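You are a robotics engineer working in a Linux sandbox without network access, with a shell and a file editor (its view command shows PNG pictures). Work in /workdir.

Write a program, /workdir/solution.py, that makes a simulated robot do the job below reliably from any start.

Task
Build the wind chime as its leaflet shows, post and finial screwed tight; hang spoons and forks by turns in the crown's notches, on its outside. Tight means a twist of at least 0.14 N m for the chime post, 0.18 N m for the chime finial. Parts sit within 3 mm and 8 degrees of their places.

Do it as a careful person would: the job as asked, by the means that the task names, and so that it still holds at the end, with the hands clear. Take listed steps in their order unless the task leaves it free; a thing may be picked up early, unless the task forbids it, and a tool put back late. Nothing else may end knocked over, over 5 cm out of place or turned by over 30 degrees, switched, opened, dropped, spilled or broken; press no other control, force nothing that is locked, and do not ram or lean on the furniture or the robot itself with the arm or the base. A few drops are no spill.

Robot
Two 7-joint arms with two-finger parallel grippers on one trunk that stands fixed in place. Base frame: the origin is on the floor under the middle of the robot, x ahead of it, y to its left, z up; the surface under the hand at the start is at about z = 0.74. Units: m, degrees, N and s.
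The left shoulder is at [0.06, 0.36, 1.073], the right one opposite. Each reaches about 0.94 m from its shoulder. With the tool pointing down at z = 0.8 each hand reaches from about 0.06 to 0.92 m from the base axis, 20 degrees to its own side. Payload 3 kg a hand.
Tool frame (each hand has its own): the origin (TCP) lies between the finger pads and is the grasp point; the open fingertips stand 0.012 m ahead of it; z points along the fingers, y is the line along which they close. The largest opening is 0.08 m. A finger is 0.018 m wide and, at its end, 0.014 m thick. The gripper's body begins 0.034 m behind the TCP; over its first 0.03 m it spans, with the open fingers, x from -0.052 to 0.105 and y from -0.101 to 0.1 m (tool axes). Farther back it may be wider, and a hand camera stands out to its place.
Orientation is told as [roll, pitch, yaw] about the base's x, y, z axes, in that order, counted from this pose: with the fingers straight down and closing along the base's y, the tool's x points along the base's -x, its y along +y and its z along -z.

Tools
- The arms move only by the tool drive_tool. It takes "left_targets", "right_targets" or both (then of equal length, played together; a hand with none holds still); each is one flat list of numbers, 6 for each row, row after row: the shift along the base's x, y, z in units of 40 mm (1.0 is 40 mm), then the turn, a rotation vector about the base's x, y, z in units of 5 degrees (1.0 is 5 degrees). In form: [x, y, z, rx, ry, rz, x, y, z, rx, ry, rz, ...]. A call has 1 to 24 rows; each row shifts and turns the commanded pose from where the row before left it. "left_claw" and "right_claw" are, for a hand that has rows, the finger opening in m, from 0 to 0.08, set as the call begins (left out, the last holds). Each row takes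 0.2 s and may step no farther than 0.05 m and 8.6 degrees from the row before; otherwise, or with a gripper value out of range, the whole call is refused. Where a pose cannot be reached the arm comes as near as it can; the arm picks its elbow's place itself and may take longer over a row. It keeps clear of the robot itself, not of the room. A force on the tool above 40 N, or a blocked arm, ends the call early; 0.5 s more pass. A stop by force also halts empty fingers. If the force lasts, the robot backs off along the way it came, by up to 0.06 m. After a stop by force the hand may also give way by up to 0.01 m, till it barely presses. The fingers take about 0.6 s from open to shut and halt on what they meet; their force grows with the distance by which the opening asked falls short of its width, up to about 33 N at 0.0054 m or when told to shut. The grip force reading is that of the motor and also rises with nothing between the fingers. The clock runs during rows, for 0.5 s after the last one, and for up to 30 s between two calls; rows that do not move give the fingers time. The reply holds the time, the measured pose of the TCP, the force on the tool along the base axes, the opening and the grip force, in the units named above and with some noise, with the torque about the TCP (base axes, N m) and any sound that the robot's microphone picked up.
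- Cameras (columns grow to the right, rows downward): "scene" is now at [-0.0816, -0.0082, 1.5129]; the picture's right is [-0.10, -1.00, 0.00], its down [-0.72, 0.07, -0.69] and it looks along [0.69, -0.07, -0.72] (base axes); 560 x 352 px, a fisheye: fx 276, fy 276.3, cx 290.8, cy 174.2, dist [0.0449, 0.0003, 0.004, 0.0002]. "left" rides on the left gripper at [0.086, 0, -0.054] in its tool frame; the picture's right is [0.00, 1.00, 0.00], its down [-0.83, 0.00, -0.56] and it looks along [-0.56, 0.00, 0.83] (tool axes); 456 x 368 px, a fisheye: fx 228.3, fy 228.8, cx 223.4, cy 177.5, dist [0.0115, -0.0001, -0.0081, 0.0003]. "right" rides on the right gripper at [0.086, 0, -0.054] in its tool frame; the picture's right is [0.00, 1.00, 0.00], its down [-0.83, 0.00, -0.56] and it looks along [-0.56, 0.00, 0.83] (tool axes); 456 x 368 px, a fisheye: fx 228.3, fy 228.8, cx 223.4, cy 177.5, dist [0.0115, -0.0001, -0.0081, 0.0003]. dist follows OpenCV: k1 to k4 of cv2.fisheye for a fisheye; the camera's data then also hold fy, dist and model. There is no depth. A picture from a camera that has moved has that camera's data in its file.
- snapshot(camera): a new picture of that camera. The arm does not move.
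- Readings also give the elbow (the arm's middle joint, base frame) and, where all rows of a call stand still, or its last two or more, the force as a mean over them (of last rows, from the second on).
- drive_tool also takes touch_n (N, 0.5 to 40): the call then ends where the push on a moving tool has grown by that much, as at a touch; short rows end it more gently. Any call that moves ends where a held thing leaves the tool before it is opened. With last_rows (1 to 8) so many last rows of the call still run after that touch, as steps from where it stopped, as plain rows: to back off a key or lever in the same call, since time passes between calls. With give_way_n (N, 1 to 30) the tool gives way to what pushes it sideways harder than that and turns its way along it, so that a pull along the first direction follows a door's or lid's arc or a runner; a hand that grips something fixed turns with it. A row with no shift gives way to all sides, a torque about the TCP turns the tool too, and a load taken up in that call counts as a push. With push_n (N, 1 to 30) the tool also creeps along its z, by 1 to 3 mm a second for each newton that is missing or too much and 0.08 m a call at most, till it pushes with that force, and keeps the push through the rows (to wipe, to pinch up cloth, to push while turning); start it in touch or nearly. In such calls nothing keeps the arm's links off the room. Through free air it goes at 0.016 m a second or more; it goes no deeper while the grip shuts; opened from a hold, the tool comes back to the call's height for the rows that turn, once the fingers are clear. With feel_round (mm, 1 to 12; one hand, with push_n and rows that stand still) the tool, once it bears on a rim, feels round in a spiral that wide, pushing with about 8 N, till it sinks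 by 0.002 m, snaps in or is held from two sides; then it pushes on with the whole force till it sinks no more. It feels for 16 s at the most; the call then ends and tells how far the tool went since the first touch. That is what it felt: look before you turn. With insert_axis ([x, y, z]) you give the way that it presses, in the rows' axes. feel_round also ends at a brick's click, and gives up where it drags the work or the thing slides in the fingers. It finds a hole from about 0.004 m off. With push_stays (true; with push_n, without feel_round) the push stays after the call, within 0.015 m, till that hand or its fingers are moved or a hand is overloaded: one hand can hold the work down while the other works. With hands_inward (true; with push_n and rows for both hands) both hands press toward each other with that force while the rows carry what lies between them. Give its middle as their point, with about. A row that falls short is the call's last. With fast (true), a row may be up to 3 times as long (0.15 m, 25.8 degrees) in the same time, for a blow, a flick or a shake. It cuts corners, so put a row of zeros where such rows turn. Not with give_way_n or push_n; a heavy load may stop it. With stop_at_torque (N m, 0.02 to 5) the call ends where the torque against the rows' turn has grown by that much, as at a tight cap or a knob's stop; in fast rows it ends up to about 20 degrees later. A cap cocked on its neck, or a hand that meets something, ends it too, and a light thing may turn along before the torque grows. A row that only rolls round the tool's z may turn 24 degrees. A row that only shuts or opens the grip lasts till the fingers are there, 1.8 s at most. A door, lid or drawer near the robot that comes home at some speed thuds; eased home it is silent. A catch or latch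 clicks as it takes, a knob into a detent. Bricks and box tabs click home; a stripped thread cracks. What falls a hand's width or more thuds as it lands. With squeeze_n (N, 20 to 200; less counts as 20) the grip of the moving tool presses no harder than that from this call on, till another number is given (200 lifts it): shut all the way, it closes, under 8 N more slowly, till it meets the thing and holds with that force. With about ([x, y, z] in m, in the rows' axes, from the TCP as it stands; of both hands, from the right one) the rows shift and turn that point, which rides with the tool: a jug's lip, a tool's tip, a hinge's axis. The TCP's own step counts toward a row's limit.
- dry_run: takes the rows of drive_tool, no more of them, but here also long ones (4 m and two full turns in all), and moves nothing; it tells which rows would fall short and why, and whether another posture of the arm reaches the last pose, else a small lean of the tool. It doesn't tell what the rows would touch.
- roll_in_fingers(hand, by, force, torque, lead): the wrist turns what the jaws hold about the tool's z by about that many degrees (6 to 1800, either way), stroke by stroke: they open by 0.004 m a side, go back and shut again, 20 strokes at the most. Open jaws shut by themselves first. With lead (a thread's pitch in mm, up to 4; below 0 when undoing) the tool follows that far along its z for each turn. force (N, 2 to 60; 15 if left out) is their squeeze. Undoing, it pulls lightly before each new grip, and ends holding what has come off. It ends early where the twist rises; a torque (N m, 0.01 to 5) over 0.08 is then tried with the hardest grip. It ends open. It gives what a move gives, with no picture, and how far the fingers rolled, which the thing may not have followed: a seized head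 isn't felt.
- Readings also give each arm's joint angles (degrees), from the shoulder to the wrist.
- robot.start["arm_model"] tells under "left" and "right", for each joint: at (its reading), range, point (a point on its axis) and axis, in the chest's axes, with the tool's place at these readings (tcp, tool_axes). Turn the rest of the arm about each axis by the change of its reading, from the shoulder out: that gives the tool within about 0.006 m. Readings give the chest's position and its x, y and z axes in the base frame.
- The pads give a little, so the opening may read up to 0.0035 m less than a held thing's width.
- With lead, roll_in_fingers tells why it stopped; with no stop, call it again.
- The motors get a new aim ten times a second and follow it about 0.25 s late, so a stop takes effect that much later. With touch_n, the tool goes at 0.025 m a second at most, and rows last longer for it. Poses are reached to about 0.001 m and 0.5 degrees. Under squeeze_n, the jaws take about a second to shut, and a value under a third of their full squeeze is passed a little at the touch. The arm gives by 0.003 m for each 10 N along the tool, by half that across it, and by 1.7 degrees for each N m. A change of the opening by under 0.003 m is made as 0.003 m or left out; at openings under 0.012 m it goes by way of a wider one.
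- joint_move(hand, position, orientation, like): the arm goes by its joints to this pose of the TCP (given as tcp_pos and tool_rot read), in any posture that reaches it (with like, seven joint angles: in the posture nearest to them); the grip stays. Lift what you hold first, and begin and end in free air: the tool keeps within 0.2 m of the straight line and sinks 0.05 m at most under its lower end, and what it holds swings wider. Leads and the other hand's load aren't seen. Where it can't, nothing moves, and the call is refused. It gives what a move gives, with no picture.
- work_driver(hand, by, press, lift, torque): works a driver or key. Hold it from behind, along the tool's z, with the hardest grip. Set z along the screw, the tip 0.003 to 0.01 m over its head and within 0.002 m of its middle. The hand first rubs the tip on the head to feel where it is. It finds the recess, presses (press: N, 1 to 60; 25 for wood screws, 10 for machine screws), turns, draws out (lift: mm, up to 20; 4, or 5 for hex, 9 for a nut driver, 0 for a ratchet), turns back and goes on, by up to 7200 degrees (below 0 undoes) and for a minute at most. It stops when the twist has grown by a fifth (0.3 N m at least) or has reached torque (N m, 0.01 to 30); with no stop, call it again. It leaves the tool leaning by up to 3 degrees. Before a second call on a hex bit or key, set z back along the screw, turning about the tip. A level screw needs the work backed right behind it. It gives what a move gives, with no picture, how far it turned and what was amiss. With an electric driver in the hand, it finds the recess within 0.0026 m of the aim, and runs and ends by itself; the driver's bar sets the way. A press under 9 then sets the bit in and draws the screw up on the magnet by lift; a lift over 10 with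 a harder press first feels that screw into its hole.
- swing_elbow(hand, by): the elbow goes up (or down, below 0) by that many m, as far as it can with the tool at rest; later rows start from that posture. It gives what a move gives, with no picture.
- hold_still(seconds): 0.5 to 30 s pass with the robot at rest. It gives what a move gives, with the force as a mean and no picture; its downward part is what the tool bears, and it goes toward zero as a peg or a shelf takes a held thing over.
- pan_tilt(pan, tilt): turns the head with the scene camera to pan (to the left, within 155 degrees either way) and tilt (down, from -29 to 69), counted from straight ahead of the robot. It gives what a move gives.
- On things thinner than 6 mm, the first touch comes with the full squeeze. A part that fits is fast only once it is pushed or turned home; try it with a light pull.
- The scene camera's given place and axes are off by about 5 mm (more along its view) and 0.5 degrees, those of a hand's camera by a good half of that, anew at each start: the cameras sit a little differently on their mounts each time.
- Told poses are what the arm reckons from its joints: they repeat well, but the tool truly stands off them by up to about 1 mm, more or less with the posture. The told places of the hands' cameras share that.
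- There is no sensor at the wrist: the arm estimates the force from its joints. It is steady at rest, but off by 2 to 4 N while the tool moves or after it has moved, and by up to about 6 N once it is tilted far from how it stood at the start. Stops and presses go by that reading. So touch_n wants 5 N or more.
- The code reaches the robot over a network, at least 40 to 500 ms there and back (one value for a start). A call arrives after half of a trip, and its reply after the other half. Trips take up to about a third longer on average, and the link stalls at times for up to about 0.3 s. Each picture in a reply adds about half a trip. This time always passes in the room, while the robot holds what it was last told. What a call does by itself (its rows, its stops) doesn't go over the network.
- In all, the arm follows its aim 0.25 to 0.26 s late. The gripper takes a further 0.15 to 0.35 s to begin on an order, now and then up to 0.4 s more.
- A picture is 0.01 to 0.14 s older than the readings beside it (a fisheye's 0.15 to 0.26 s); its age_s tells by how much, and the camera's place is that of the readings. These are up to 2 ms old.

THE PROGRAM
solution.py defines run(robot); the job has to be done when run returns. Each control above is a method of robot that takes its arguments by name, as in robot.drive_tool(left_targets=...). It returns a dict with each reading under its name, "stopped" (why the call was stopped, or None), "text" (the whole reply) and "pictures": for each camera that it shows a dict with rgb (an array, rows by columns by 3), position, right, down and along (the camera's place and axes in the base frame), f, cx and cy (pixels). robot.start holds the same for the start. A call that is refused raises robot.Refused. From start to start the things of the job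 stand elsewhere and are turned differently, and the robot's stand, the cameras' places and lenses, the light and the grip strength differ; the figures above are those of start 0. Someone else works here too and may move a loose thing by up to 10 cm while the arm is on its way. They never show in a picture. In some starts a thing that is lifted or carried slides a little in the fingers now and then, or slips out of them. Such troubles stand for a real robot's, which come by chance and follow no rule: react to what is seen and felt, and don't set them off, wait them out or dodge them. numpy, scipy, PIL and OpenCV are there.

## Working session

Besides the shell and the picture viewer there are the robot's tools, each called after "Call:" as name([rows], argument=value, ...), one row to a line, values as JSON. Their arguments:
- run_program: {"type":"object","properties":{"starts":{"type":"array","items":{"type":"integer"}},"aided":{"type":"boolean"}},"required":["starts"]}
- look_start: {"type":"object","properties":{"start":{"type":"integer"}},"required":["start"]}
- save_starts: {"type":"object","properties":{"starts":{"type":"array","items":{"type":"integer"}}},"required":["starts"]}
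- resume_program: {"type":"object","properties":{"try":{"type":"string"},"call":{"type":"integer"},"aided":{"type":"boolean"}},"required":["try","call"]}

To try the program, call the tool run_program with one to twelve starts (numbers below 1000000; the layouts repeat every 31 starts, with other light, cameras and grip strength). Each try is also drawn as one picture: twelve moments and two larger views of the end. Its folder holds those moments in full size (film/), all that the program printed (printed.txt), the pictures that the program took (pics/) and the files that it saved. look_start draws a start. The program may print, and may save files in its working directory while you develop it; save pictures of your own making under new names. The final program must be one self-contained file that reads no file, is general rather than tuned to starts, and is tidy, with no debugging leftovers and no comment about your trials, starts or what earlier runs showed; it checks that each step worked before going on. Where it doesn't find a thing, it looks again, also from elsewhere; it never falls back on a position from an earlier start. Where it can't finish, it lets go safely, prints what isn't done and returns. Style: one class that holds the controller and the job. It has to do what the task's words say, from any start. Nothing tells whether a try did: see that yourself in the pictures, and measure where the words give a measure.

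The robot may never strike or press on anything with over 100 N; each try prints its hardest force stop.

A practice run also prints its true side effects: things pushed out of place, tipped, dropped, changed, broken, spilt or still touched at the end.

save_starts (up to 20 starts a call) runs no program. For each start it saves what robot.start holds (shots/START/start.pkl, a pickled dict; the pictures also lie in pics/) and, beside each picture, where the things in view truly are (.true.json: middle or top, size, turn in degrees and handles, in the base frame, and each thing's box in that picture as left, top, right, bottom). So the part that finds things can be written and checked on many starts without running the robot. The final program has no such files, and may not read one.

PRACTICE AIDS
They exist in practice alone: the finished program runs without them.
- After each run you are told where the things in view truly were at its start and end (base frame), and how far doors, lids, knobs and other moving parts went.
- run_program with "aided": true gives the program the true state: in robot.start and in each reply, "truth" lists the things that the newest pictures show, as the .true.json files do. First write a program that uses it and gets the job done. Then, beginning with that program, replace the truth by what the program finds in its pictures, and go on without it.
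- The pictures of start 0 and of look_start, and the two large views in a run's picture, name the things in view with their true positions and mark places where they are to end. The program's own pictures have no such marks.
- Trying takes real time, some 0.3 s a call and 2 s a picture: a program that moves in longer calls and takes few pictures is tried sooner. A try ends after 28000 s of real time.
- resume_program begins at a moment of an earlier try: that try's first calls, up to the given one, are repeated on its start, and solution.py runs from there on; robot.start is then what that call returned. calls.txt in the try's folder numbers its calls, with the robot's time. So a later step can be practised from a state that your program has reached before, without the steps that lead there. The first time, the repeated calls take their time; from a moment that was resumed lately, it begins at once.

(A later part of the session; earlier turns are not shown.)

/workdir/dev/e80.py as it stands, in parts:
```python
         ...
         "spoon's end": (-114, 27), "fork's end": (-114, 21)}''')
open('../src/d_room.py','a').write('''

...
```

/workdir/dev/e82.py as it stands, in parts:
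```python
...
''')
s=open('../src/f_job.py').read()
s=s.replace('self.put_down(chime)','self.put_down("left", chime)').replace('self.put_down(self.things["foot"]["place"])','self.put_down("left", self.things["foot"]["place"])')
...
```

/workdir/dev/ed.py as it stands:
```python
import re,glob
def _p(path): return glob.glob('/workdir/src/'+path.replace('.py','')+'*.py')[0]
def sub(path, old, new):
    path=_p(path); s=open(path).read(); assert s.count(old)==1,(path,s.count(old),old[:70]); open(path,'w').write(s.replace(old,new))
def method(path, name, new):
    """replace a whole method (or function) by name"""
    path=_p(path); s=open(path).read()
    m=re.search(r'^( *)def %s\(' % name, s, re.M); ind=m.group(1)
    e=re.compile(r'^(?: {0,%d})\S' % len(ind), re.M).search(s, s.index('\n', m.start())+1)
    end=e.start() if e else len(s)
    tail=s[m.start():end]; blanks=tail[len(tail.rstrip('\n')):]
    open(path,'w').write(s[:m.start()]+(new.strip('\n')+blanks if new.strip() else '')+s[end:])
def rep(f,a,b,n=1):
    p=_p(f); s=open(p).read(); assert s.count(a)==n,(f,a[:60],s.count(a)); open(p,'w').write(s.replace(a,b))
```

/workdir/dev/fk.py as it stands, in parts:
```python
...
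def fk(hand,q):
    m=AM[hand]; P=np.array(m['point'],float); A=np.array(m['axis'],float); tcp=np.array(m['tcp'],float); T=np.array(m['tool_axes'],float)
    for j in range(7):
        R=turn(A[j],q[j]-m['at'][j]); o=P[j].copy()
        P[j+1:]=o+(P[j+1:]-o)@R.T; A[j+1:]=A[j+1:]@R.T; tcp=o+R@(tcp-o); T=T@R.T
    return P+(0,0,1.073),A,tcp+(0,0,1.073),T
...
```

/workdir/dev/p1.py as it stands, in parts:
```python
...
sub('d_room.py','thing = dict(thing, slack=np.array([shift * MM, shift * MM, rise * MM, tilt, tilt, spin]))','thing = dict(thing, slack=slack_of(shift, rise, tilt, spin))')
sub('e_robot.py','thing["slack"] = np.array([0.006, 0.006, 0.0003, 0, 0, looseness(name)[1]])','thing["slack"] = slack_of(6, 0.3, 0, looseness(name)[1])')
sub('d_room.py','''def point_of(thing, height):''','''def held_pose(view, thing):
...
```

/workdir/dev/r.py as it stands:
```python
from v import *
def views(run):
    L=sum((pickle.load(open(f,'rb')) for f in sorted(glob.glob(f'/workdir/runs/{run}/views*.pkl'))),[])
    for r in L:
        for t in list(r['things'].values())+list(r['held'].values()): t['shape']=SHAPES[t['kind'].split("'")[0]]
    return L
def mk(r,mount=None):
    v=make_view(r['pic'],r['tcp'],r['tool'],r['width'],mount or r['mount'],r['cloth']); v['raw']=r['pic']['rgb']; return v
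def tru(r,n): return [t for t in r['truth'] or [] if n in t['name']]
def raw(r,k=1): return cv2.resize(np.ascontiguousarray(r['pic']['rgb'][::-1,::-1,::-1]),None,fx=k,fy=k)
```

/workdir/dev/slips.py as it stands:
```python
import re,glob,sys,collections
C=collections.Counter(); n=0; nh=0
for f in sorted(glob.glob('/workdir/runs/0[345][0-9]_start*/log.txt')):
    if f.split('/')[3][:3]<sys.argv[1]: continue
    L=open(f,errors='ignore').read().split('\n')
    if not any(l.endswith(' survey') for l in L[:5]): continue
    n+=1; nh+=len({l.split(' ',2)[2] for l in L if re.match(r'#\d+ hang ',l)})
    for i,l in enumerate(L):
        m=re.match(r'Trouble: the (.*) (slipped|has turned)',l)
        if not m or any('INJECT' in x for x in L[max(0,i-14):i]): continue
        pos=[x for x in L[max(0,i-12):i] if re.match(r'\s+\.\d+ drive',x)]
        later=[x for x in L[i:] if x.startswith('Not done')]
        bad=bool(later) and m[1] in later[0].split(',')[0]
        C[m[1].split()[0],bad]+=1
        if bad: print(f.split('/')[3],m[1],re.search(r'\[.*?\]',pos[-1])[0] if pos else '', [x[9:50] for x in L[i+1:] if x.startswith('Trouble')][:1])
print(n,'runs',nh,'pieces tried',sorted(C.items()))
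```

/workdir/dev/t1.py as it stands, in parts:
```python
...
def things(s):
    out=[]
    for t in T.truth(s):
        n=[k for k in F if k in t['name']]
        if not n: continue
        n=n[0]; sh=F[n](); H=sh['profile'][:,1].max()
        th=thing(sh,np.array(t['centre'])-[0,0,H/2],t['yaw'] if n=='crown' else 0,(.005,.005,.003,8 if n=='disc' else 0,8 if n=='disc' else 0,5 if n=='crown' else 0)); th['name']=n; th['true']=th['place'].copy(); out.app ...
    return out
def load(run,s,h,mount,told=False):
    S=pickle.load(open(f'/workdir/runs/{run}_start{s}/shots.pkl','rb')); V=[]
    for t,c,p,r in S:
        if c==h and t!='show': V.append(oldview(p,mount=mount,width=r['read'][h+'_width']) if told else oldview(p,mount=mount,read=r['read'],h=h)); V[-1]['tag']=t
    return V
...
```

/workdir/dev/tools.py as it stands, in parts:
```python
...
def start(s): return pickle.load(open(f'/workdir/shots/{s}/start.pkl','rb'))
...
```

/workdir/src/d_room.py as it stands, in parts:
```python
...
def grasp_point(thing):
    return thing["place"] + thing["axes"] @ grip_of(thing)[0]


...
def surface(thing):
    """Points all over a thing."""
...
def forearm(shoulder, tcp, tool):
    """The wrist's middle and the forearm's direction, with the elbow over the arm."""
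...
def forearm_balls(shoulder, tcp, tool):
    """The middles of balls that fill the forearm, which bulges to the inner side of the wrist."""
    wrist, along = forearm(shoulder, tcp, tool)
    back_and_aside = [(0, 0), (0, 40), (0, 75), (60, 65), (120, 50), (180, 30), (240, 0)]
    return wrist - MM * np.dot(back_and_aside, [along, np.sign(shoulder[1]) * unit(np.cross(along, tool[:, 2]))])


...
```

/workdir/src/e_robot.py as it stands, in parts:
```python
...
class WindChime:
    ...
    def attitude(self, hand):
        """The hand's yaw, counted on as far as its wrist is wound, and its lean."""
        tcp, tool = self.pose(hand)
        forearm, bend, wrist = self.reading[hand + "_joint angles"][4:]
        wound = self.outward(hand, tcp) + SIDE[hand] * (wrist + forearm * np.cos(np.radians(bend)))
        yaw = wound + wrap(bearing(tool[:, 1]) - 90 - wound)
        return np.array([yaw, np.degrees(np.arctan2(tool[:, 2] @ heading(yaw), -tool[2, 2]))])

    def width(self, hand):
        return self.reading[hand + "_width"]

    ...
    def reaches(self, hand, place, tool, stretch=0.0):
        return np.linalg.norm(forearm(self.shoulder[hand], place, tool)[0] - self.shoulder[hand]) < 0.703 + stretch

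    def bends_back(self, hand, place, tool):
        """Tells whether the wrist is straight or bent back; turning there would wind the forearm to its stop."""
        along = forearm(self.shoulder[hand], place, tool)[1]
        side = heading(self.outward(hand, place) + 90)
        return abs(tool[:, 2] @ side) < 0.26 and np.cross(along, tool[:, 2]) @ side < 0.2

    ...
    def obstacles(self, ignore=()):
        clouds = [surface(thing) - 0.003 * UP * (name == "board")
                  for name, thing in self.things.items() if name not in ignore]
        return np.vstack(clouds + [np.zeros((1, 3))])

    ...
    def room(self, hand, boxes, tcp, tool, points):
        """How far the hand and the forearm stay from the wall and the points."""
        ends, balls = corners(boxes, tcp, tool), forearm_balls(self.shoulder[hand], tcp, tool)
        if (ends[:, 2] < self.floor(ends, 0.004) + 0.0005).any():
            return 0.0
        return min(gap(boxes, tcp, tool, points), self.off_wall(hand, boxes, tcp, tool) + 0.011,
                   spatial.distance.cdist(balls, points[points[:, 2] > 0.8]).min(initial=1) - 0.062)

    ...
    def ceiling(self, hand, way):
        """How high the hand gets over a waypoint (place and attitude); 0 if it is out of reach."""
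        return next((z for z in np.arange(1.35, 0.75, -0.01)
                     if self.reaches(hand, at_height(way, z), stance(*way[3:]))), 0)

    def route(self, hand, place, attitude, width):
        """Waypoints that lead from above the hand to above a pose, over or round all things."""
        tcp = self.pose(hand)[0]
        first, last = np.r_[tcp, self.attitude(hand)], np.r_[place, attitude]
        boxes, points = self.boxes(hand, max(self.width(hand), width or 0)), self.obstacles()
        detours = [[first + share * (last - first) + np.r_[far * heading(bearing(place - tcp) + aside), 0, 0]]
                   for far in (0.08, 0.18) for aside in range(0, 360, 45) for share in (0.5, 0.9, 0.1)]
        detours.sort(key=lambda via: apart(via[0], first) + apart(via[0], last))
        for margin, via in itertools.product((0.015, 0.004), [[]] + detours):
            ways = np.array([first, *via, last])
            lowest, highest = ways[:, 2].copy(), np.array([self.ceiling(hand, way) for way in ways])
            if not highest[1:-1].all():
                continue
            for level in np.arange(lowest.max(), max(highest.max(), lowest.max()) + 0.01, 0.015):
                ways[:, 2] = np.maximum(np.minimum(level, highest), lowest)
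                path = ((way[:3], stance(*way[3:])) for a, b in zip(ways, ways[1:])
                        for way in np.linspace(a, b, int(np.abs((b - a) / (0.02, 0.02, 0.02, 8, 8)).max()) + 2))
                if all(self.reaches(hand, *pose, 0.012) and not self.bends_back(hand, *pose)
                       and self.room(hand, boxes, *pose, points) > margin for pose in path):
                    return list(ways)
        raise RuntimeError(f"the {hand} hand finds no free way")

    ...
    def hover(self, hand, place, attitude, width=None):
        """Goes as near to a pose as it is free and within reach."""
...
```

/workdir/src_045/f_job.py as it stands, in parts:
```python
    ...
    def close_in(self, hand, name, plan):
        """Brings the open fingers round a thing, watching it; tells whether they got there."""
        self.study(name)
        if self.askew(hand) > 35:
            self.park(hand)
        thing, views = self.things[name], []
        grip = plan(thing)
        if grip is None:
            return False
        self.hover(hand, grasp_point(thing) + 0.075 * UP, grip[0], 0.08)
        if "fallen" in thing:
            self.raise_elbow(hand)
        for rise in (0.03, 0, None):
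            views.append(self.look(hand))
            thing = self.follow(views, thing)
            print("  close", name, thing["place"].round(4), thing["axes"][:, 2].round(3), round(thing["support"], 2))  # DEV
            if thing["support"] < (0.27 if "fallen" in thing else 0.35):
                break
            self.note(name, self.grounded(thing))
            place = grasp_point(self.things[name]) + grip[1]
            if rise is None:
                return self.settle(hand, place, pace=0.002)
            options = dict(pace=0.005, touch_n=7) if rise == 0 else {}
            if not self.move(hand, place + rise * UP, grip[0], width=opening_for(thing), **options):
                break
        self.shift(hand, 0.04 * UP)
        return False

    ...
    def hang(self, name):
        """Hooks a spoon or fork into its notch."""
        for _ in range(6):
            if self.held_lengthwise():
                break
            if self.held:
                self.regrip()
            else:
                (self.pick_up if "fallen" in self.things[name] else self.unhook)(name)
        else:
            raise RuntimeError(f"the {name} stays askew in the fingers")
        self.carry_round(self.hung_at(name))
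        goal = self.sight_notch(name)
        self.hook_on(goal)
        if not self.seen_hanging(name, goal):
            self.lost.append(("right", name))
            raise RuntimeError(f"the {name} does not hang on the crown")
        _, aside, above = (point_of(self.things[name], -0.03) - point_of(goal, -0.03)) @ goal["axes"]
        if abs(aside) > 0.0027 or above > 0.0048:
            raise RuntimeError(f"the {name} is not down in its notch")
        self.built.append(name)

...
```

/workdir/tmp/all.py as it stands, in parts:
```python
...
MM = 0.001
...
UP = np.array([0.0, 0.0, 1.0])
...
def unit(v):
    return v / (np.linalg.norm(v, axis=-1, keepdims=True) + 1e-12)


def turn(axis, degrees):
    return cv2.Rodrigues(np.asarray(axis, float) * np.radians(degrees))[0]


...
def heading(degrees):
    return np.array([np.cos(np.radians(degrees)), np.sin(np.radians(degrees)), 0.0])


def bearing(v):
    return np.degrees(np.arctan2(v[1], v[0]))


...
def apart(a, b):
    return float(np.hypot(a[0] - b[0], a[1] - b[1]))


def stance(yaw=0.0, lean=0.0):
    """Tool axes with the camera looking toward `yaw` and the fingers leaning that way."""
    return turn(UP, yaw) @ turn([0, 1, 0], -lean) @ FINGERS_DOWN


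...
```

```bash
cd /workdir; sed -n '1626,1783p' runs/045_start101/log.txt | grep -av "check_grip\|headroom\|view \|raise_el" | cut -c1-190 | tail -42; sed -n '3245,3281p' runs/045_start101/log.txt | grep -av "check_grip\|headroom\|view " | cut -c1-220 | tail -12
```

```text
  close spoon 1 [ 0.5732 -0.1573  0.7401] [-0.943  0.333 -0.022] 0.72
      .684 drive r t1597 [0.5979, -0.1663, 0.7553] [-0.1, 24.0, -19.5] F [-1.0, -0.7, 1.2] Tz -0.15 w 0.0296 0.1 q 5 44 12 104 6 54 30
  close spoon 1 [ 0.5735 -0.1573  0.7403] [-0.943  0.333 -0.018] 0.7
      .686 drive r t1599 [0.5978, -0.1662, 0.7563] [-0.1, 24.0, -19.5] F [-1.1, -0.7, 1.1] Tz -0.09 w 0.0296 0.0 q 5 43 12 104 6 54 30
      .687 drive r t1600 [0.5986, -0.1662, 0.7554] [-0.1, 24.0, -19.5] F [-1.1, -0.5, 1.5] Tz -0.08 w 0.0296 0.1 q 5 44 12 103 6 54 30
      .688 drive r t1601 [0.5978, -0.1666, 0.7554] [-0.1, 24.0, -19.5] F [-0.6, -0.2, 1.6] Tz -0.03 w 0.0296 0.0 q 5 44 12 104 6 54 30
      .689 drive r t1603 [0.5977, -0.1654, 0.7553] [-0.1, 24.0, -19.5] F [-0.5, -0.2, 1.6] Tz -0.07 w 0.0296 0.1 q 5 44 12 104 6 54 30
   #689 shut right spoon 1
      .690 drive r t1605 [0.5977, -0.1655, 0.7549] [0.0, 24.0, -19.5] F [-0.6, -0.2, 1.6] Tz -0.11 w 0.0296 0.1 q 5 44 12 104 6 54 30
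    >> 690 stopped in row 7 (right hand): the force on the tool changed by as much as was asked; the commanded pose now lies on the row's line, as far along as the tool got
      .691 drive r t1607 [0.5987, -0.1652, 0.7569] [0.5, 24.1, -19.3] F [-1.6, -0.8, 7.8] Tz -0.22 w 0.0076 34.2 q 5 43 12 104 7 54 30
      .692 drive r t1610 [0.5986, -0.1652, 0.757] [0.4, 24.2, -19.3] F [-0.1, -0.6, 1.2] Tz -0.18 w 0.0304 0.0 q 5 43 12 103 7 54 30
      .693 drive r t1612 [0.598, -0.1658, 0.7946] [0.4, 24.1, -19.3] F [-1.6, -1.8, 0.5] Tz -0.32 w 0.0304 0.0 q 4 39 13 105 7 57 30
   #693 search right spoon 1
    #693 find_fallen spoon 1
     #693 look_round right [0.6376, -0.1799, 0.97]
      .694 drive r t1614 [0.5985, -0.1654, 0.9709] [-0.1, 24.0, -19.7] F [-0.2, -0.3, 0.2] Tz -0.31 w 0.0798 0.1 q 3 22 14 102 9 76 33
      .695 drive r t1620 [0.6199, -0.1677, 0.9706] [0.0, 1.0, 140.9] F [-1.4, 0.1, 0.3] Tz -0.11 w 0.0798 0.0 q -10 16 31 116 -12 50 -114
      .696 drive r t1621 [0.621, -0.1685, 0.9702] [0.0, -0.2, 147.5] F [-1.0, 0.3, -0.3] Tz -0.08 w 0.0798 0.0 q -11 16 32 115 -11 51 -121
      .698 drive r t1625 [0.6483, -0.1631, 0.9704] [0.0, 0.3, 57.0] F [-2.0, -0.9, -0.3] Tz -0.19 w 0.0798 0.1 q 1 19 19 109 -8 53 -33
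      .700 drive r t1630 [0.6543, -0.1904, 0.9703] [-0.2, 0.0, -32.6] F [-1.8, -0.9, -0.8] Tz -0.16 w 0.0798 0.0 q 10 18 6 110 -2 52 50
     #701 fallen_pieces spoon 1 [0.6376, -0.1799, 0.74] 0.2
  guess [ 0.6383 -0.1795  0.7398] 1.32 (np.float64(-17.988826874232217), np.float64(83.94196212523255))
     #701 look_round right [0.6383, -0.1795, 0.8298]
      .702 drive r t1644 [0.6234, -0.1709, 0.9702] [0.3, 0.0, 133.4] F [-1.0, 0.2, -0.3] Tz -0.18 w 0.0798 0.2 q -10 16 30 115 -11 51 -108
      .703 drive r t1646 [0.621, -0.1693, 0.9702] [0.3, 0.0, 147.2] F [-1.9, 0.4, 0.1] Tz -0.25 w 0.0798 0.0 q -12 16 32 115 -11 51 -121
      .704 drive r t1647 [0.6211, -0.169, 0.8896] [-0.3, -0.1, 147.7] F [-1.4, -0.6, 0.5] Tz -0.09 w 0.0798 0.1 q -9 25 29 118 -17 42 -117
      .706 drive r t1652 [0.6499, -0.1623, 0.89] [0.3, 0.1, 57.0] F [-1.9, -0.1, 1.6] Tz -0.11 w 0.0798 0.1 q 6 26 13 111 -8 44 -33
      .708 drive r t1653 [0.6497, -0.1621, 0.92] [-0.1, -0.2, 57.1] F [-1.8, 0.1, 0.1] Tz -0.21 w 0.0798 0.1 q 6 23 13 111 -7 46 -34
      .709 drive r t1657 [0.6553, -0.1914, 0.9202] [0.0, 0.2, -32.8] F [-1.3, -1.2, -0.3] Tz -0.07 w 0.0798 0.1 q 17 22 -1 111 1 46 48
      .710 drive r t1659 [0.6546, -0.1902, 0.8294] [0.0, 0.2, -32.7] F [-2.0, -0.2, 0.1] Tz -0.18 w 0.0798 0.1 q 17 32 -1 112 1 36 48
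     #711 fallen_pieces spoon 1 [0.6383, -0.1795, 0.7398] 0.04
  fallen [ 0.6385 -0.1792  0.7393] 1.24 (np.float64(-17.919321835693196), np.float64(83.54861659777863))
   #711 close_in right spoon 1 .
    #711 study spoon 1
      .712 drive r t1664 [0.6542, -0.1898, 0.9218] [0.0, 0.1, -32.7] F [-1.0, -0.4, -0.4] Tz -0.03 w 0.0798 0.1 q 17 22 -1 112 1 46 48
      .713 drive r t1666 [0.5797, -0.1606, 0.9209] [0.2, 23.9, -17.7] F [-1.1, -0.7, 0.7] Tz -0.2 w 0.0798 0.0 q 12 23 6 108 12 69 29
  close spoon 1 [ 0.5717 -0.1583  0.747 ] [-0.948  0.305  0.091] 0.72
      .715 drive r t1668 [0.5979, -0.1578, 0.884] [6.0, 22.6, -14.6] F [-0.5, -1.1, 0.9] Tz -0.25 w 0.0302 0.1 q 10 27 7 108 15 62 23
    >> 715 stops so far: 1, the hardest at 53 N
    >> 715 stopped in row 3 (right hand): the force on the tool passed its limit at 53 N (the readings are from after the stop); the commanded pose is now the measured one
Trouble: the right hand met something
      .1053 drive r t2508 [0.6533, -0.1621, 0.8839] [-0.1, -23.8, 98.7] F [-0.6, -1.4, 1.4] Tz -0.12 w 0.059 0.0 q 11 27 3 111 33 44 -109
    >> 1053 hardest press of base, trunk or arm so far: 55 N
    >> 1053 stops so far: 3, the hardest at 53 N
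   #1053 raise_elbow right
      .1054 drive r t2510 [0.6467, -0.1171, 0.7838] [-0.1, -23.8, 98.7] F [-1.0, -1.2, 1.5] Tz -0.24 w 0.059 0.1 q 14 40 6 107 37 34 -111
    >> 1054 hardest press of base, trunk or arm so far: 55 N
    >> 1054 stops so far: 3, the hardest at 53 N
      .1055 drive r t2513 [0.6479, -0.105, 0.7597] [-0.1, -23.9, 98.6] F [-0.3, -1.0, 0.5] Tz -0.24 w 0.059 0.0 q 14 44 7 105 37 32 -111
    >> 1055 the right forearm leant on something, up to 15 N
    >> 1055 hardest press of base, trunk or arm so far: 55 N
    >> 1055 stops so far: 3, the hardest at 53 N
Trouble: the right arm touches something
```

```bash
cd /workdir; cat dev/fk.py; python -c "
import pickle,numpy as np
np.set_printoptions(precision=3,suppress=True)
m=pickle.load(open('shots/0/start.pkl','rb'))['arm_model']['right']
for k,v in m.items(): print(k,np.array(v))"
```

```text
from r import *
AM=pickle.load(open('/workdir/shots/0/start.pkl','rb'))['arm_model']
def fk(hand,q):
    m=AM[hand]; P=np.array(m['point'],float); A=np.array(m['axis'],float); tcp=np.array(m['tcp'],float); T=np.array(m['tool_axes'],float)
    for j in range(7):
        R=turn(A[j],q[j]-m['at'][j]); o=P[j].copy()
        P[j+1:]=o+(P[j+1:]-o)@R.T; A[j+1:]=A[j+1:]@R.T; tcp=o+R@(tcp-o); T=T@R.T
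    return P+(0,0,1.073),A,tcp+(0,0,1.073),T
if __name__=='__main__':
    print(AM['right']['range'], AM['left']['range'])
    for run,n,q in (('044_start93',0,(8,45,8,95,9,42,-106)),('044_start93',0,(4,44,11,97,-12,39,108)),('044_start91',0,(10,38,-4,122,48,4,-50)),('044_start89',0,(63,-37,-52,142,-49,22,-157))):
        P,A,tcp,T=fk('right',q); L=views(run); th=L[-3]['things']
        print(run,'tcp',tcp.round(3),'elbow',P[3].round(3),'p5',P[4].round(3),'wrist',P[5].round(3),'a6',A[5].round(2),'a5',A[4].round(2))
        sh=P[1]; w,al=forearm(sh,tcp,T.T); print('  model wrist',w.round(3),al.round(2),'balls',forearm_balls(sh,tcp,T.T)[[2,4,6]].round(3).tolist())
        print('  foot',th['foot']['place'].round(3),'rack',th['rack']['place'].round(3),round(bearing(th['rack']['axes'][:,0])), 'finial' in th)
at [  5.04  -6.48   2.38 123.3    0.3   63.19   7.3 ]
range [[-164.  164.]
 [ -99.   99.]
 [-164.  164.]
 [   6.  174.]
 [-164.  164.]
 [ -33.  179.]
 [-209.  119.]]
point [[ 0.06  -0.36   0.   ]
 [ 0.06  -0.36   0.   ]
 [ 0.025 -0.363  0.314]
 [ 0.106 -0.352  0.323]
 [ 0.483 -0.304  0.224]
 [ 0.483 -0.304  0.224]
 [ 0.57  -0.293  0.117]]
axis [[ 0.     0.     1.   ]
 [-0.088  0.996  0.   ]
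 [-0.112 -0.01   0.994]
 [-0.129  0.992 -0.005]
 [ 0.885  0.113 -0.451]
 [-0.126  0.992  0.   ]
 [-0.     0.    -1.   ]]
slides [False False False False False False False]
tcp [ 0.57  -0.293  0.017]
tool_axes [[-1.     0.001  0.   ]
 [ 0.001  1.     0.   ]
 [-0.     0.    -1.   ]]
```

```bash
cd /workdir/dev; grep -a -n -B3 "leant on" ../runs/04[3-5]*/log.txt | grep -a "drive" | awk -F'[-:]' '{print}' | sed -E 's#../runs/([0-9]+_start[0-9]+)/log.txt-[0-9]+- *#\1 #' | awk '{k=$1" "$(NF-6)" "$(NF-5); if(!(k in s)){s[k]=1; print}}' | sed -E 's/F \[.*q/q/' | cut -c1-150 > ../tmp/touch.txt; cat ../tmp/touch.txt; grep -a -h "leant on" ../runs/04[3-5]*/log.txt | sed -E 's/.*the (left|right)/\1/; s/, up.*//' | sort | uniq -c
```

```text
044_start89 .666 drive r t1599 [0.5757, -0.2576, 1.1832] [-0.2, 46.0, -158.6] q 35 -26 -24 145 -5 14 -188
044_start89 .667 drive r t1602 [0.5763, -0.257, 1.1811] [0.1, 45.9, -158.4] q 63 -37 -52 142 -49 22 -157
044_start89 .722 drive r t1772 [0.5751, -0.2409, 1.1902] [0.1, 45.0, 177.3] q -102 43 128 136 -76 50 -113
044_start89 .723 drive r t1777 [0.5658, -0.1817, 1.1898] [-0.1, 42.5, 82.0] q -105 -16 131 90 -24 103 -58
044_start89 .725 drive r t1792 [0.5736, -0.2367, 1.2191] [1.0, 45.2, 176.5] q -103 42 131 134 -72 53 -115
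044_start89 .748 drive r t1864 [0.5725, -0.2259, 1.1908] [0.5, 44.5, 154.7] q -70 61 122 130 -92 96 -89
044_start89 .749 drive r t1870 [0.5629, -0.1663, 1.1907] [-0.3, 41.9, 58.9] q -15 42 75 68 -50 138 -14
044_start91 .980 drive r t2150 [0.6491, -0.3521, 0.7798] [0.0, -16.4, 11.2] q 14 35 -8 124 45 8 -48
044_start91 .981 drive r t2152 [0.6506, -0.3551, 0.7595] [0.1, -17.2, 10.5] q 10 38 -4 122 48 4 -50
044_start91 .982 drive r t2158 [0.6473, -0.3522, 1.0351] [0.1, -16.6, 10.8] q 33 2 -33 127 8 35 -16
044_start91 .986 drive r t2173 [0.6526, -0.3557, 0.7608] [0.0, -17.4, 10.5] q 12 38 -6 121 51 5 -53
044_start91 .987 drive r t2179 [0.649, -0.3524, 1.0347] [0.1, -16.6, 10.8] q 36 3 -36 126 8 35 -17
044_start91 .991 drive r t2194 [0.6519, -0.3552, 0.7613] [0.0, -17.4, 10.4] q 13 38 -7 121 53 6 -54
044_start91 .992 drive r t2199 [0.648, -0.3523, 1.0352] [0.1, -16.6, 10.8] q 39 3 -39 126 8 35 -17
044_start91 .996 drive r t2214 [0.6518, -0.3557, 0.7612] [-0.4, -17.5, 10.2] q 15 38 -8 121 56 6 -56
044_start92 .710 drive r t1596 [0.5646, -0.257, 1.1822] [0.1, 45.9, -158.0] q 15 -26 -2 146 22 15 -208
044_start92 .711 drive r t1599 [0.5652, -0.2579, 1.1806] [0.5, 45.8, -158.3] q 61 -39 -50 144 -51 23 -155
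044_start92 .712 drive r t1604 [0.5594, -0.1973, 1.1807] [-0.1, 43.2, 106.4] q 42 -2 -9 109 -41 88 -66
044_start92 .714 drive r t1630 [0.5631, -0.2544, 1.21] [0.5, 45.5, -159.4] q 60 -40 -46 141 -47 28 -156
044_start92 .715 drive r t1635 [0.5579, -0.1952, 1.2098] [-0.1, 43.1, 105.2] q 41 -2 -7 105 -41 92 -68
044_start92 .743 drive r t1749 [0.5652, -0.258, 1.1748] [-0.1, 45.7, -158.6] q 62 -38 -51 144 -51 22 -155
044_start92 .770 drive r t1837 [0.5642, -0.2533, 1.1733] [0.8, 45.4, -157.5] q 59 -36 -49 144 -48 21 -157
044_start93 .914 drive r t1732 [0.7047, -0.1664, 0.7897] [-0.2, -11.9, 112.4] q 8 45 8 95 9 42 -106
044_start93 .915 drive r t1734 [0.7037, -0.1661, 0.7891] [0.1, -12.1, 112.4] q 7 45 8 95 9 42 -106
044_start93 .948 drive r t1808 [0.7184, -0.2017, 0.7977] [1.3, 0.5, -88.1] q 4 44 11 97 -12 39 108
044_start93 .950 drive r t1812 [0.7171, -0.2016, 1.0685] [0.2, 0.4, -88.1] q 2 23 14 88 -6 69 105
044_start93 .982 drive r t1887 [0.7075, -0.1527, 0.7722] [-1.6, -17.9, 111.9] q 9 48 7 93 19 42 -113
044_start93 .984 drive r t1891 [0.7061, -0.1519, 1.0697] [-0.1, -18.2, 111.5] q 7 25 8 85 15 73 -102
044_start93 .1016 drive r t1973 [0.7082, -0.1517, 0.772] [-1.4, -18.0, 112.2] q 9 49 7 92 19 42 -113
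044_start93 .1017 drive r t1974 [0.7066, -0.1513, 0.7712] [-1.0, -18.3, 112.1] q 8 49 7 92 19 43 -113
044_start93 .1018 drive r t1977 [0.7063, -0.1515, 1.0693] [0.0, -18.1, 112.1] q 6 26 9 84 15 74 -103
044_start93 .1052 drive r t2062 [0.7068, -0.151, 1.0699] [-0.1, -17.8, 111.7] q 6 25 9 84 15 73 -102
044_start93 .1109 drive r t2183 [0.7107, -0.1669, 0.7771] [-0.7, -12.0, 111.7] q 7 47 8 94 9 41 -106
044_start93 .1111 drive r t2187 [0.71, -0.1659, 1.069] [0.2, -11.9, 111.4] q 5 25 11 85 8 72 -99
044_start93 .1179 drive r t2358 [0.7086, -0.1507, 1.0683] [0.3, -17.9, 111.6] q 7 26 8 84 15 74 -102
044_start93 .1245 drive r t2528 [0.7078, -0.1539, 0.7716] [-1.2, -17.6, 111.8] q 8 48 7 93 18 42 -112
045_start101 .736 drive r t1729 [0.5764, -0.2315, 1.1776] [-0.7, 46.0, -156.6] q 53 -29 -41 144 -28 15 -172
045_start101 .737 drive r t1731 [0.5767, -0.2288, 1.2062] [-0.4, 45.8, -156.2] q 53 -31 -39 141 -27 20 -172
045_start101 .739 drive r t1746 [0.5651, -0.1806, 1.2049] [-0.4, 42.3, 109.3] q 25 -1 9 105 -41 89 -70
045_start101 .741 drive r t1763 [0.575, -0.2308, 1.2347] [0.1, 45.7, -156.3] q 51 -31 -35 138 -24 24 -173
045_start101 .742 drive r t1768 [0.5726, -0.21, 1.235] [-0.3, 42.4, 107.8] q 21 -2 10 103 -41 91 -73
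045_start101 .1055 drive r t2513 [0.6479, -0.105, 0.7597] [-0.1, -23.9, 98.6] q 14 44 7 105 37 32 -111
045_start101 .1057 drive r t2518 [0.6455, -0.1068, 1.0666] [0.3, -23.8, 98.4] q 14 14 4 103 26 62 -93
045_start101 .1135 drive r t2748 [0.6443, -0.1065, 1.0691] [0.5, -24.0, 98.2] q 15 14 3 103 26 62 -93
     71 right forearm leant on something
```

```bash
cd /workdir/dev; cat > t124.py <<'E'
from fk import *
for run,q in (('045_start101',(14,44,7,105,37,32,-111)),('044_start93',(8,45,8,95,9,42,-106)),('044_start93',(4,44,11,97,-12,39,108)),('044_start93',(9,48,7,93,19,42,-113)),('044_start91',(10,38,-4,122,48,4,-50))):
    P,A,tcp,T=fk('right',q); L=views(run); th=L[-8]['things']; T=T.T if abs(np.linalg.det(T)-1)<.1 else T
    sh=P[1]; balls=forearm_balls(sh,tcp,T)
    w,al=forearm(sh,tcp,T)
    real=P[5]-MM*np.dot([(0, 0), (0, 40), (0, 75), (60, 65), (120, 50), (180, 30), (240, 0)],[A[4],-A[5]])
    o=[]
    for n,t in th.items():
        d=spatial.distance.cdist(balls,surface(t)).min(1); e=spatial.distance.cdist(real,surface(t)).min(1)
        if min(d.min(),e.min())<.085: o.append((n,int(d.min()*1000),int(d.argmin()),int(e.min()*1000),int(e.argmin())))
    print(run,tcp.round(3),'model-real',(np.linalg.norm(balls-real,axis=1)*1000).round(),o)
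E
python t124.py
```

```text
045_start101 [ 0.648 -0.106  0.757] model-real [36. 38. 42. 35. 28. 20. 12.] [('crown', 78, 2, 64, 2), ('dome', 113, 2, 82, 2), ('spoon 2', 68, 2, 51, 2), ('fork 2', 89, 2, 61, 2)]
044_start93 [ 0.706 -0.162  0.793] model-real [ 8. 10. 12.  8.  5.  6. 10.] [('post', 70, 2, 61, 2), ('crown', 81, 1, 79, 1), ('bead 2', 86, 2, 80, 2), ('dome', 67, 2, 61, 2), ('finial', 61, 2, 52, 2), ('spoon 2', 76, 1, 72, 1), ('spoon 3', 84, 2, 88, 2)]
044_start93 [ 0.717 -0.197  0.797] model-real [11. 12. 15. 18. 22. 26. 30.] [('post', 62, 2, 75, 2), ('crown', 71, 2, 70, 2), ('bead 2', 74, 2, 84, 2), ('dome', 55, 2, 65, 2), ('finial', 52, 2, 66, 2), ('spoon 2', 56, 2, 54, 2)]
044_start93 [ 0.706 -0.15   0.774] model-real [17. 18. 20. 15. 10.  5.  4.] [('post', 81, 2, 63, 2), ('crown', 65, 2, 64, 1), ('bead 2', 86, 2, 73, 2), ('dome', 66, 2, 54, 2), ('finial', 72, 2, 53, 2), ('spoon 2', 72, 1, 65, 1), ('spoon 3', 69, 2, 69, 2)]
044_start91 [ 0.652 -0.358  0.759] model-real [ 58.  90. 121. 112.  98.  80.  53.] [('crown', 160, 2, 50, 2), ('spoon 2', 186, 0, 81, 2), ('spoon 3', 167, 2, 70, 2)]
```

```bash
cd /workdir/dev; python - <<'E'
from ed import *
method('d_room.py','forearm','''
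def forearm(shoulder, tcp, tool, along=None):
    """The wrist's middle and the forearm's direction, with the elbow over the arm; closer with a guess at the latter."""
    span = tcp - 0.207 * tool[:, 2] - shoulder
    along = span if along is None else along
    span = span - 0.088 * unit(along - (along @ tool[:, 2]) * tool[:, 2])
    length = np.linalg.norm(span)
    slope = 12 + np.degrees(np.arccos(min((length ** 2 + 0.393 ** 2 - 0.327 ** 2) / (2 * 0.393 * length), 1)))
    return shoulder + span, turn(heading(bearing(span) + 90), slope) @ span / length
''')
rep('d_room.py','''    wrist, along = forearm(shoulder, tcp, tool)
    back_and''','''    wrist, along = forearm(shoulder, tcp, tool, forearm(shoulder, tcp, tool)[1])
    back_and''')
E
python t124.py
```

```text
045_start101 [ 0.648 -0.106  0.757] model-real [16. 16. 16. 17. 19. 21. 24.] [('crown', 63, 2, 64, 2), ('dome', 71, 2, 82, 2), ('finial', 79, 2, 93, 2), ('spoon 2', 47, 2, 51, 2), ('fork 2', 60, 2, 61, 2)]
044_start93 [ 0.706 -0.162  0.793] model-real [10. 10. 12. 14. 16. 20. 23.] [('post', 55, 2, 61, 2), ('crown', 79, 1, 79, 1), ('bead 2', 76, 2, 80, 2), ('dome', 56, 2, 61, 2), ('finial', 46, 2, 52, 2), ('spoon 2', 73, 1, 72, 1), ('spoon 3', 83, 2, 88, 2)]
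044_start93 [ 0.717 -0.197  0.797] model-real [11. 12. 15. 18. 22. 26. 30.] [('post', 62, 2, 75, 2), ('crown', 71, 2, 70, 2), ('bead 2', 74, 2, 84, 2), ('dome', 55, 2, 65, 2), ('finial', 52, 2, 66, 2), ('spoon 2', 56, 2, 54, 2)]
044_start93 [ 0.706 -0.15   0.774] model-real [10. 10. 11. 13. 15. 18. 22.] [('post', 58, 2, 63, 2), ('crown', 65, 1, 64, 1), ('bead 2', 71, 2, 73, 2), ('dome', 53, 2, 54, 2), ('finial', 49, 2, 53, 2), ('spoon 2', 67, 1, 65, 1), ('spoon 3', 65, 2, 69, 2)]
044_start91 [ 0.652 -0.358  0.759] model-real [84. 62. 52. 44. 37. 32. 36.] [('post', 61, 2, 112, 2), ('bead 1', 73, 2, 112, 2), ('crown', 33, 2, 50, 2), ('bead 2', 55, 2, 104, 2), ('dome', 36, 2, 85, 2), ('finial', 56, 2, 106, 2), ('spoon 2', 60, 2, 81, 2), ('spoon 3', 41, 2, 70, 2)]
```

```bash
cd /workdir; sed -n '2180,2420p' runs/045_start101/log.txt | grep -a "hook\|hung\|crown\|held\|Trouble\|hang \|close\|unhook\|passed" | grep -av "hung_at" | cut -c1-170 | head -40; tail -5 runs/045_start101/printed.txt | cut -c1-200; grep -a -h "  hung " runs/043*/log.txt runs/045*/log.txt | python -c "
import sys,re,numpy as np
A=np.array([[float(x) for x in re.findall(r'-?\d+\.?\d*(?:e-?\d+)?',l)] for l in sys.stdin]); A=A[A[:,-1]>.45]
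print(len(A)); print(np.percentile(A[:,1],[0,2,10,50,90,98,100]).round(1),np.percentile(A[:,2],[0,2,10,50,90,95,98,100]).round(1))"
```

```text
  crown [0.6063 0.     0.9193] 31.8 0.36
  crown [ 0.6102 -0.0004  0.9183] 39.0 0.39
 #794 hook_on .
  #794 check_held right
  held [0.1 0.1 0.6] [-0.5  0.1 -2.6] 0.59
  hook [-0.7992  0.0961 13.9478]
  hook [2.3152 0.1211 2.4478]
  hung [-0.      0.1192  6.3056] [0.0057 0.005  1.    ] 0.59
Trouble: the spoon 1 is not down in its notch
#812 hang spoon 2
 #812 unhook spoon 2
   #812 close_in right spoon 2 .
  close spoon 2 [ 0.7101 -0.2741  0.8981] [0.009 0.    1.   ] 0.52
  close spoon 2 [ 0.7118 -0.2748  0.8956] [ 0.014 -0.003  1.   ] 0.49
  close spoon 2 [ 0.7111 -0.2743  0.8975] [ 0.013 -0.002  1.   ] 0.49
  crown [ 0.6149 -0.0006  0.9165] 48.4 0.63
  crown [ 0.615  -0.0006  0.9167] 48.3 0.6
 #835 hook_on .
  #835 check_held right
  held [-0.1 -0.1  1.2] [-0.  -0.2 -0.7] 0.61
  hook [-0.1187  0.1277 -0.7133]
  hung [-0.      0.023  -1.7063] [-0.0063  0.0039  1.    ] 0.67
#844 hang spoon 3
 #844 unhook spoon 3
   #844 close_in right spoon 3 .
Trouble: the right arm touches something
Trouble: the right arm touches something
Not done: spoon 4

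END cpu 323
123
[-1.2 -0.9 -0.5  0.   0.5  1.   4.2] [-3.1 -2.9 -2.2 -1.1  0.   0.6  1.6  6.3]
```

```bash
cd /workdir; grep -a -h "^  crown " runs/043*/log.txt runs/045*/log.txt | awk '{print $NF}' | python -c "
import sys,numpy as np
A=np.array([float(l) for l in sys.stdin]); print(len(A),np.percentile(A,[0,1,3,10,25,50,90]).round(2))"; cd dev; python - <<'E'
from ed import *
rep('f_job.py','above > 0.0048','above > 0.0035')
rep('f_job.py','''        self.hover(hand, grasp_point(thing) + 0.075 * UP, grip[0], 0.08)
''','''        self.hover(hand, grasp_point(thing) + grip[1] + 0.075 * UP, grip[0], 0.08)
''')
rep('f_job.py','''            options = dict(pace=0.005, touch_n=7) if rise == 0 else {}
''','''            options = dict(pace=0.005, touch_n=10 if rise else 7) if rise == 0 or "fallen" in thing else {}
''')
E
python slips.py 2>&1 | tail -60 | cut -c1-150
```

```text
250 [0.36 0.42 0.46 0.49 0.52 0.56 0.63]
Traceback (most recent call last):
  File "/workdir/dev/slips.py", line 4, in <module>
    if f.split('/')[3][:3]<sys.argv[1]: continue
                           ~~~~~~~~^^^
IndexError: list index out of range
```

```bash
cd /workdir/dev; cat slips.py; python slips.py 034 2>&1 | grep -av "^0\(37\|38\|39\|40\|41\|42\)" | tail -50 | cut -c1-150
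```

```text
import re,glob,sys,collections
C=collections.Counter(); n=0; nh=0
for f in sorted(glob.glob('/workdir/runs/0[345][0-9]_start*/log.txt')):
    if f.split('/')[3][:3]<sys.argv[1]: continue
    L=open(f,errors='ignore').read().split('\n')
    if not any(l.endswith(' survey') for l in L[:5]): continue
    n+=1; nh+=len({l.split(' ',2)[2] for l in L if re.match(r'#\d+ hang ',l)})
    for i,l in enumerate(L):
        m=re.match(r'Trouble: the (.*) (slipped|has turned)',l)
        if not m or any('INJECT' in x for x in L[max(0,i-14):i]): continue
        pos=[x for x in L[max(0,i-12):i] if re.match(r'\s+\.\d+ drive',x)]
        later=[x for x in L[i:] if x.startswith('Not done')]
        bad=bool(later) and m[1] in later[0].split(',')[0]
        C[m[1].split()[0],bad]+=1
        if bad: print(f.split('/')[3],m[1],re.search(r'\[.*?\]',pos[-1])[0] if pos else '', [x[9:50] for x in L[i+1:] if x.startswith('Trouble')][:1])
print(n,'runs',nh,'pieces tried',sorted(C.items()))
034_start36 spoon 2 [0.5591, -0.0799, 1.0642] ['the spoon 2 is lost']
034_start42 finial [0.5965, -0.085, 0.8323] ['the finial slipped out of the fingers']
034_start42 finial [0.7799, 0.3325, 0.8009] ['the finial slipped out of the fingers']
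034_start42 finial [0.7782, 0.2672, 0.7936] ['the finial slipped out of the fingers']
034_start42 finial [0.7819, 0.345, 0.784] ['the finial could not be grasped']
036_start50 spoon 4 [0.7794, -0.1596, 1.003] ['the spoon 4 is lost']
036_start51 finial [0.6471, 0.1702, 1.0259] ['the finial could not be grasped']
036_start56 spoon 4 [0.6274, -0.2761, 1.1675] ['the spoon 4 is lost']
043_start75 fork 4 [0.628, -0.0665, 1.0218] ['the fork 4 is out of reach']
043_start79 fork 1 [0.7427, -0.1813, 0.9725] ['the fork 1 is out of reach']
043_start84 spoon 3 [0.6809, -0.3672, 0.9481] ['the spoon 3 is not to be found']
045_start102 bead 2 [0.5909, 0.155, 1.0351] ['the bead 2 is out of reach']
045_start95 fork 1 [0.5911, -0.0967, 0.9382] ['the fork 1 is not to be found']
045_start95 fork 3 [0.6254, -0.177, 1.0993] ['the fork 3 is not to be found']
74 runs 429 pieces tried [(('bead', False), 3), (('bead', True), 1), (('crown', False), 2), (('disc', False), 3), (('dome', False), 3), (('finial', Fa
```

```bash
cd /workdir; for r in 97 98; do n=$(grep -a -n "left hand met" runs/045_start$r/log.txt | head -1 | cut -d: -f1); sed -n "$((n-40)),${n}p" runs/045_start$r/log.txt | grep -av "check_grip\|headroom\|view \|stops so" | cut -c1-180 | tail -12; echo; done
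```

```text
      .194 drive l t456 [0.6475, -0.0458, 1.0131] [0.1, 9.0, -34.5] F [-0.9, 3.5, -3.9] Tz -0.03 w 0.0218 43.9 q 40 41 -8 66 5 83 -2
      .195 drive l t457 [0.6469, -0.0456, 1.0149] [0.1, 9.0, -34.6] F [0.1, 1.5, -3.2] Tz 0.06 w 0.0218 43.7 q 40 40 -8 66 5 83 -2
      .196 drive l t458 [0.6467, -0.0448, 1.014] [0.1, 8.9, -34.5] F [0.0, 0.5, -2.2] Tz 0.09 w 0.0218 43.9 q 40 40 -8 66 5 83 -2
      .197 drive l t460 [0.648, -0.0443, 1.014] [0.1, 8.9, -34.5] F [-0.7, 0.0, -2.2] Tz -0.01 w 0.0218 44.0 q 40 40 -8 66 5 83 -2
      .198 drive l t461 [0.648, -0.0443, 1.0141] [0.1, 8.9, -34.5] F [-0.7, 0.0, -2.2] Tz -0.01 w 0.0218 44.0 q 40 40 -8 66 5 83 -2
      .199 drive l t464 [0.6473, -0.0442, 1.0031] [0.1, 8.9, -34.5] F [-0.8, -0.3, -2.0] Tz 0.02 w 0.0218 44.4 q 40 41 -8 67 5 81 -2
  peck 0.0115 [-0.3  0.6] [ -0.6   0.7 -17.9] [-0.8, -0.3, -2.0] False
      .200 drive l t468 [0.6474, -0.044, 0.9676] [0.1, 8.9, -34.6] F [-0.2, 0.0, -1.9] Tz 0.21 w 0.0218 43.8 q 40 42 -8 71 5 77 -3
 #200 lower_aslant disc 0.837 -109.6
      .201 drive l t470 [0.6454, -0.0414, 0.9672] [0.3, -5.4, -50.8] F [0.7, -0.9, -0.8] Tz -0.12 w 0.0098 0.1 q 38 31 -5 91 5 53 -19
    >> 201 stopped in row 8 (left hand): the held thing left the tool; the commanded pose is now the measured one
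Trouble: the left hand met something

      .838 drive l t1692 [0.7384, 0.1756, 0.894] [-0.3, 6.0, 64.5] F [-1.7, -2.4, -0.9] Tz -0.13 w 0.0141 23.0 q 4 40 12 88 -2 54 80
      .839 drive l t1695 [0.6845, 0.2477, 0.8929] [0.2, 17.9, 19.9] F [0.7, -1.7, -2.6] Tz -0.16 w 0.0137 22.6 q -9 37 20 92 -4 69 31
    #839 raise_elbow left
      .840 drive l t1698 [0.6845, 0.2474, 0.7825] [0.2, 17.9, 19.9] F [0.9, -0.9, -0.8] Tz -0.02 w 0.0137 23.0 q -8 48 19 91 -7 59 32
      .841 drive l t1700 [0.6841, 0.2475, 0.7622] [-0.2, 17.7, 19.8] F [0.8, -1.2, 0.8] Tz -0.09 w 0.0141 22.8 q -7 50 18 91 -7 57 31
    >> 841 stopped in row 8 (left hand): the force on the tool changed by as much as was asked; the commanded pose now lies on the row's line, as far along as the tool got
      .842 drive l t1701 [0.6847, 0.2475, 0.7622] [-0.2, 17.7, 19.7] F [0.4, -1.7, 1.5] Tz -0.1 w 0.0137 23.3 q -7 50 18 90 -7 57 31
    >> 842 stopped in row 4 (left hand): the force on the tool changed by as much as was asked; the commanded pose now lies on the row's line, as far along as the tool got
    #842 release left
      .843 drive l t1704 [0.6847, 0.2475, 0.7623] [-0.1, 17.7, 19.7] F [0.4, -1.6, 7.5] Tz -0.2 w 0.0278 0.0 q -7 50 18 90 -7 57 31
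    >> 843 stopped in row 5 (left hand): the force on the tool passed its limit at 40 N (the readings are from after the stop); the commanded pose is now the measured one
Trouble: the left hand met something
```

```bash
cd /workdir/dev; python - <<'E'
from ed import *
# route: tolerate a start that is stretched or bent back
rep('e_robot.py','''        for margin, via in itertools.product((0.015, 0.004), [[]] + detours):
''','''
        def easy(way):
            return apart(way, tcp) < 0.04 and not started_easy or (
                self.reaches(hand, way[:3], stance(*way[3:]), 0.012) and not self.bends_back(hand, way[:3], stance(*way[3:])))

        for margin, via in itertools.product((0.015, 0.004), [[]] + detours):
''') if 0 else None
method('e_robot.py','route','''
    def at_ease(self, hand, way):
        """Tells whether the arm can pass a waypoint with its elbow and wrist bent."""
        pose = way[:3], stance(*way[3:])
        return self.reaches(hand, *pose, 0.012) and not self.bends_back(hand, *pose)

    def route(self, hand, place, attitude, width):
        """Waypoints that lead from above the hand to above a pose, over or round all things."""
        tcp = self.pose(hand)[0]
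        first, last = np.r_[tcp, self.attitude(hand)], np.r_[place, attitude]
        boxes, points = self.boxes(hand, max(self.width(hand), width or 0)), self.obstacles()
        detours = [[first + share * (last - first) + np.r_[far * heading(bearing(place - tcp) + aside), 0, 0]]
                   for far in (0.08, 0.18) for aside in range(0, 360, 45) for share in (0.5, 0.9, 0.1)]
        detours.sort(key=lambda via: apart(via[0], first) + apart(via[0], last))
        for margin, via in itertools.product((0.015, 0.004), [[]] + detours):
            ways = np.array([first, *via, last])
            lowest, highest = ways[:, 2].copy(), np.array([self.ceiling(hand, way) for way in ways])
            if not highest[1:-1].all():
                continue
            for level in np.arange(lowest.max(), max(highest.max(), lowest.max()) + 0.01, 0.015):
                ways[:, 2] = np.maximum(np.minimum(level, highest), lowest)
                path = (way for a, b in zip(ways, ways[1:])
                        for way in np.linspace(a, b, int(np.abs((b - a) / (0.02, 0.02, 0.02, 8, 8)).max()) + 2))
                path = itertools.dropwhile(lambda way: apart(way, tcp) < 0.08 and not self.at_ease(hand, way)
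                                           and self.room(hand, boxes, way[:3], stance(*way[3:]), points) > margin, path)
                if all(self.at_ease(hand, way) and self.room(hand, boxes, way[:3], stance(*way[3:]), points) > margin for way in path):
                    return list(ways)
        raise RuntimeError(f"the {hand} hand finds no free way")
''')
E
sed -n '/def route/,/finds no free/p' ../src/e_robot.py | head -5
```

```text
    def route(self, hand, place, attitude, width):
        """Waypoints that lead from above the hand to above a pose, over or round all things."""
        tcp = self.pose(hand)[0]
        first, last = np.r_[tcp, self.attitude(hand)], np.r_[place, attitude]
        boxes, points = self.boxes(hand, max(self.width(hand), width or 0)), self.obstacles()
```

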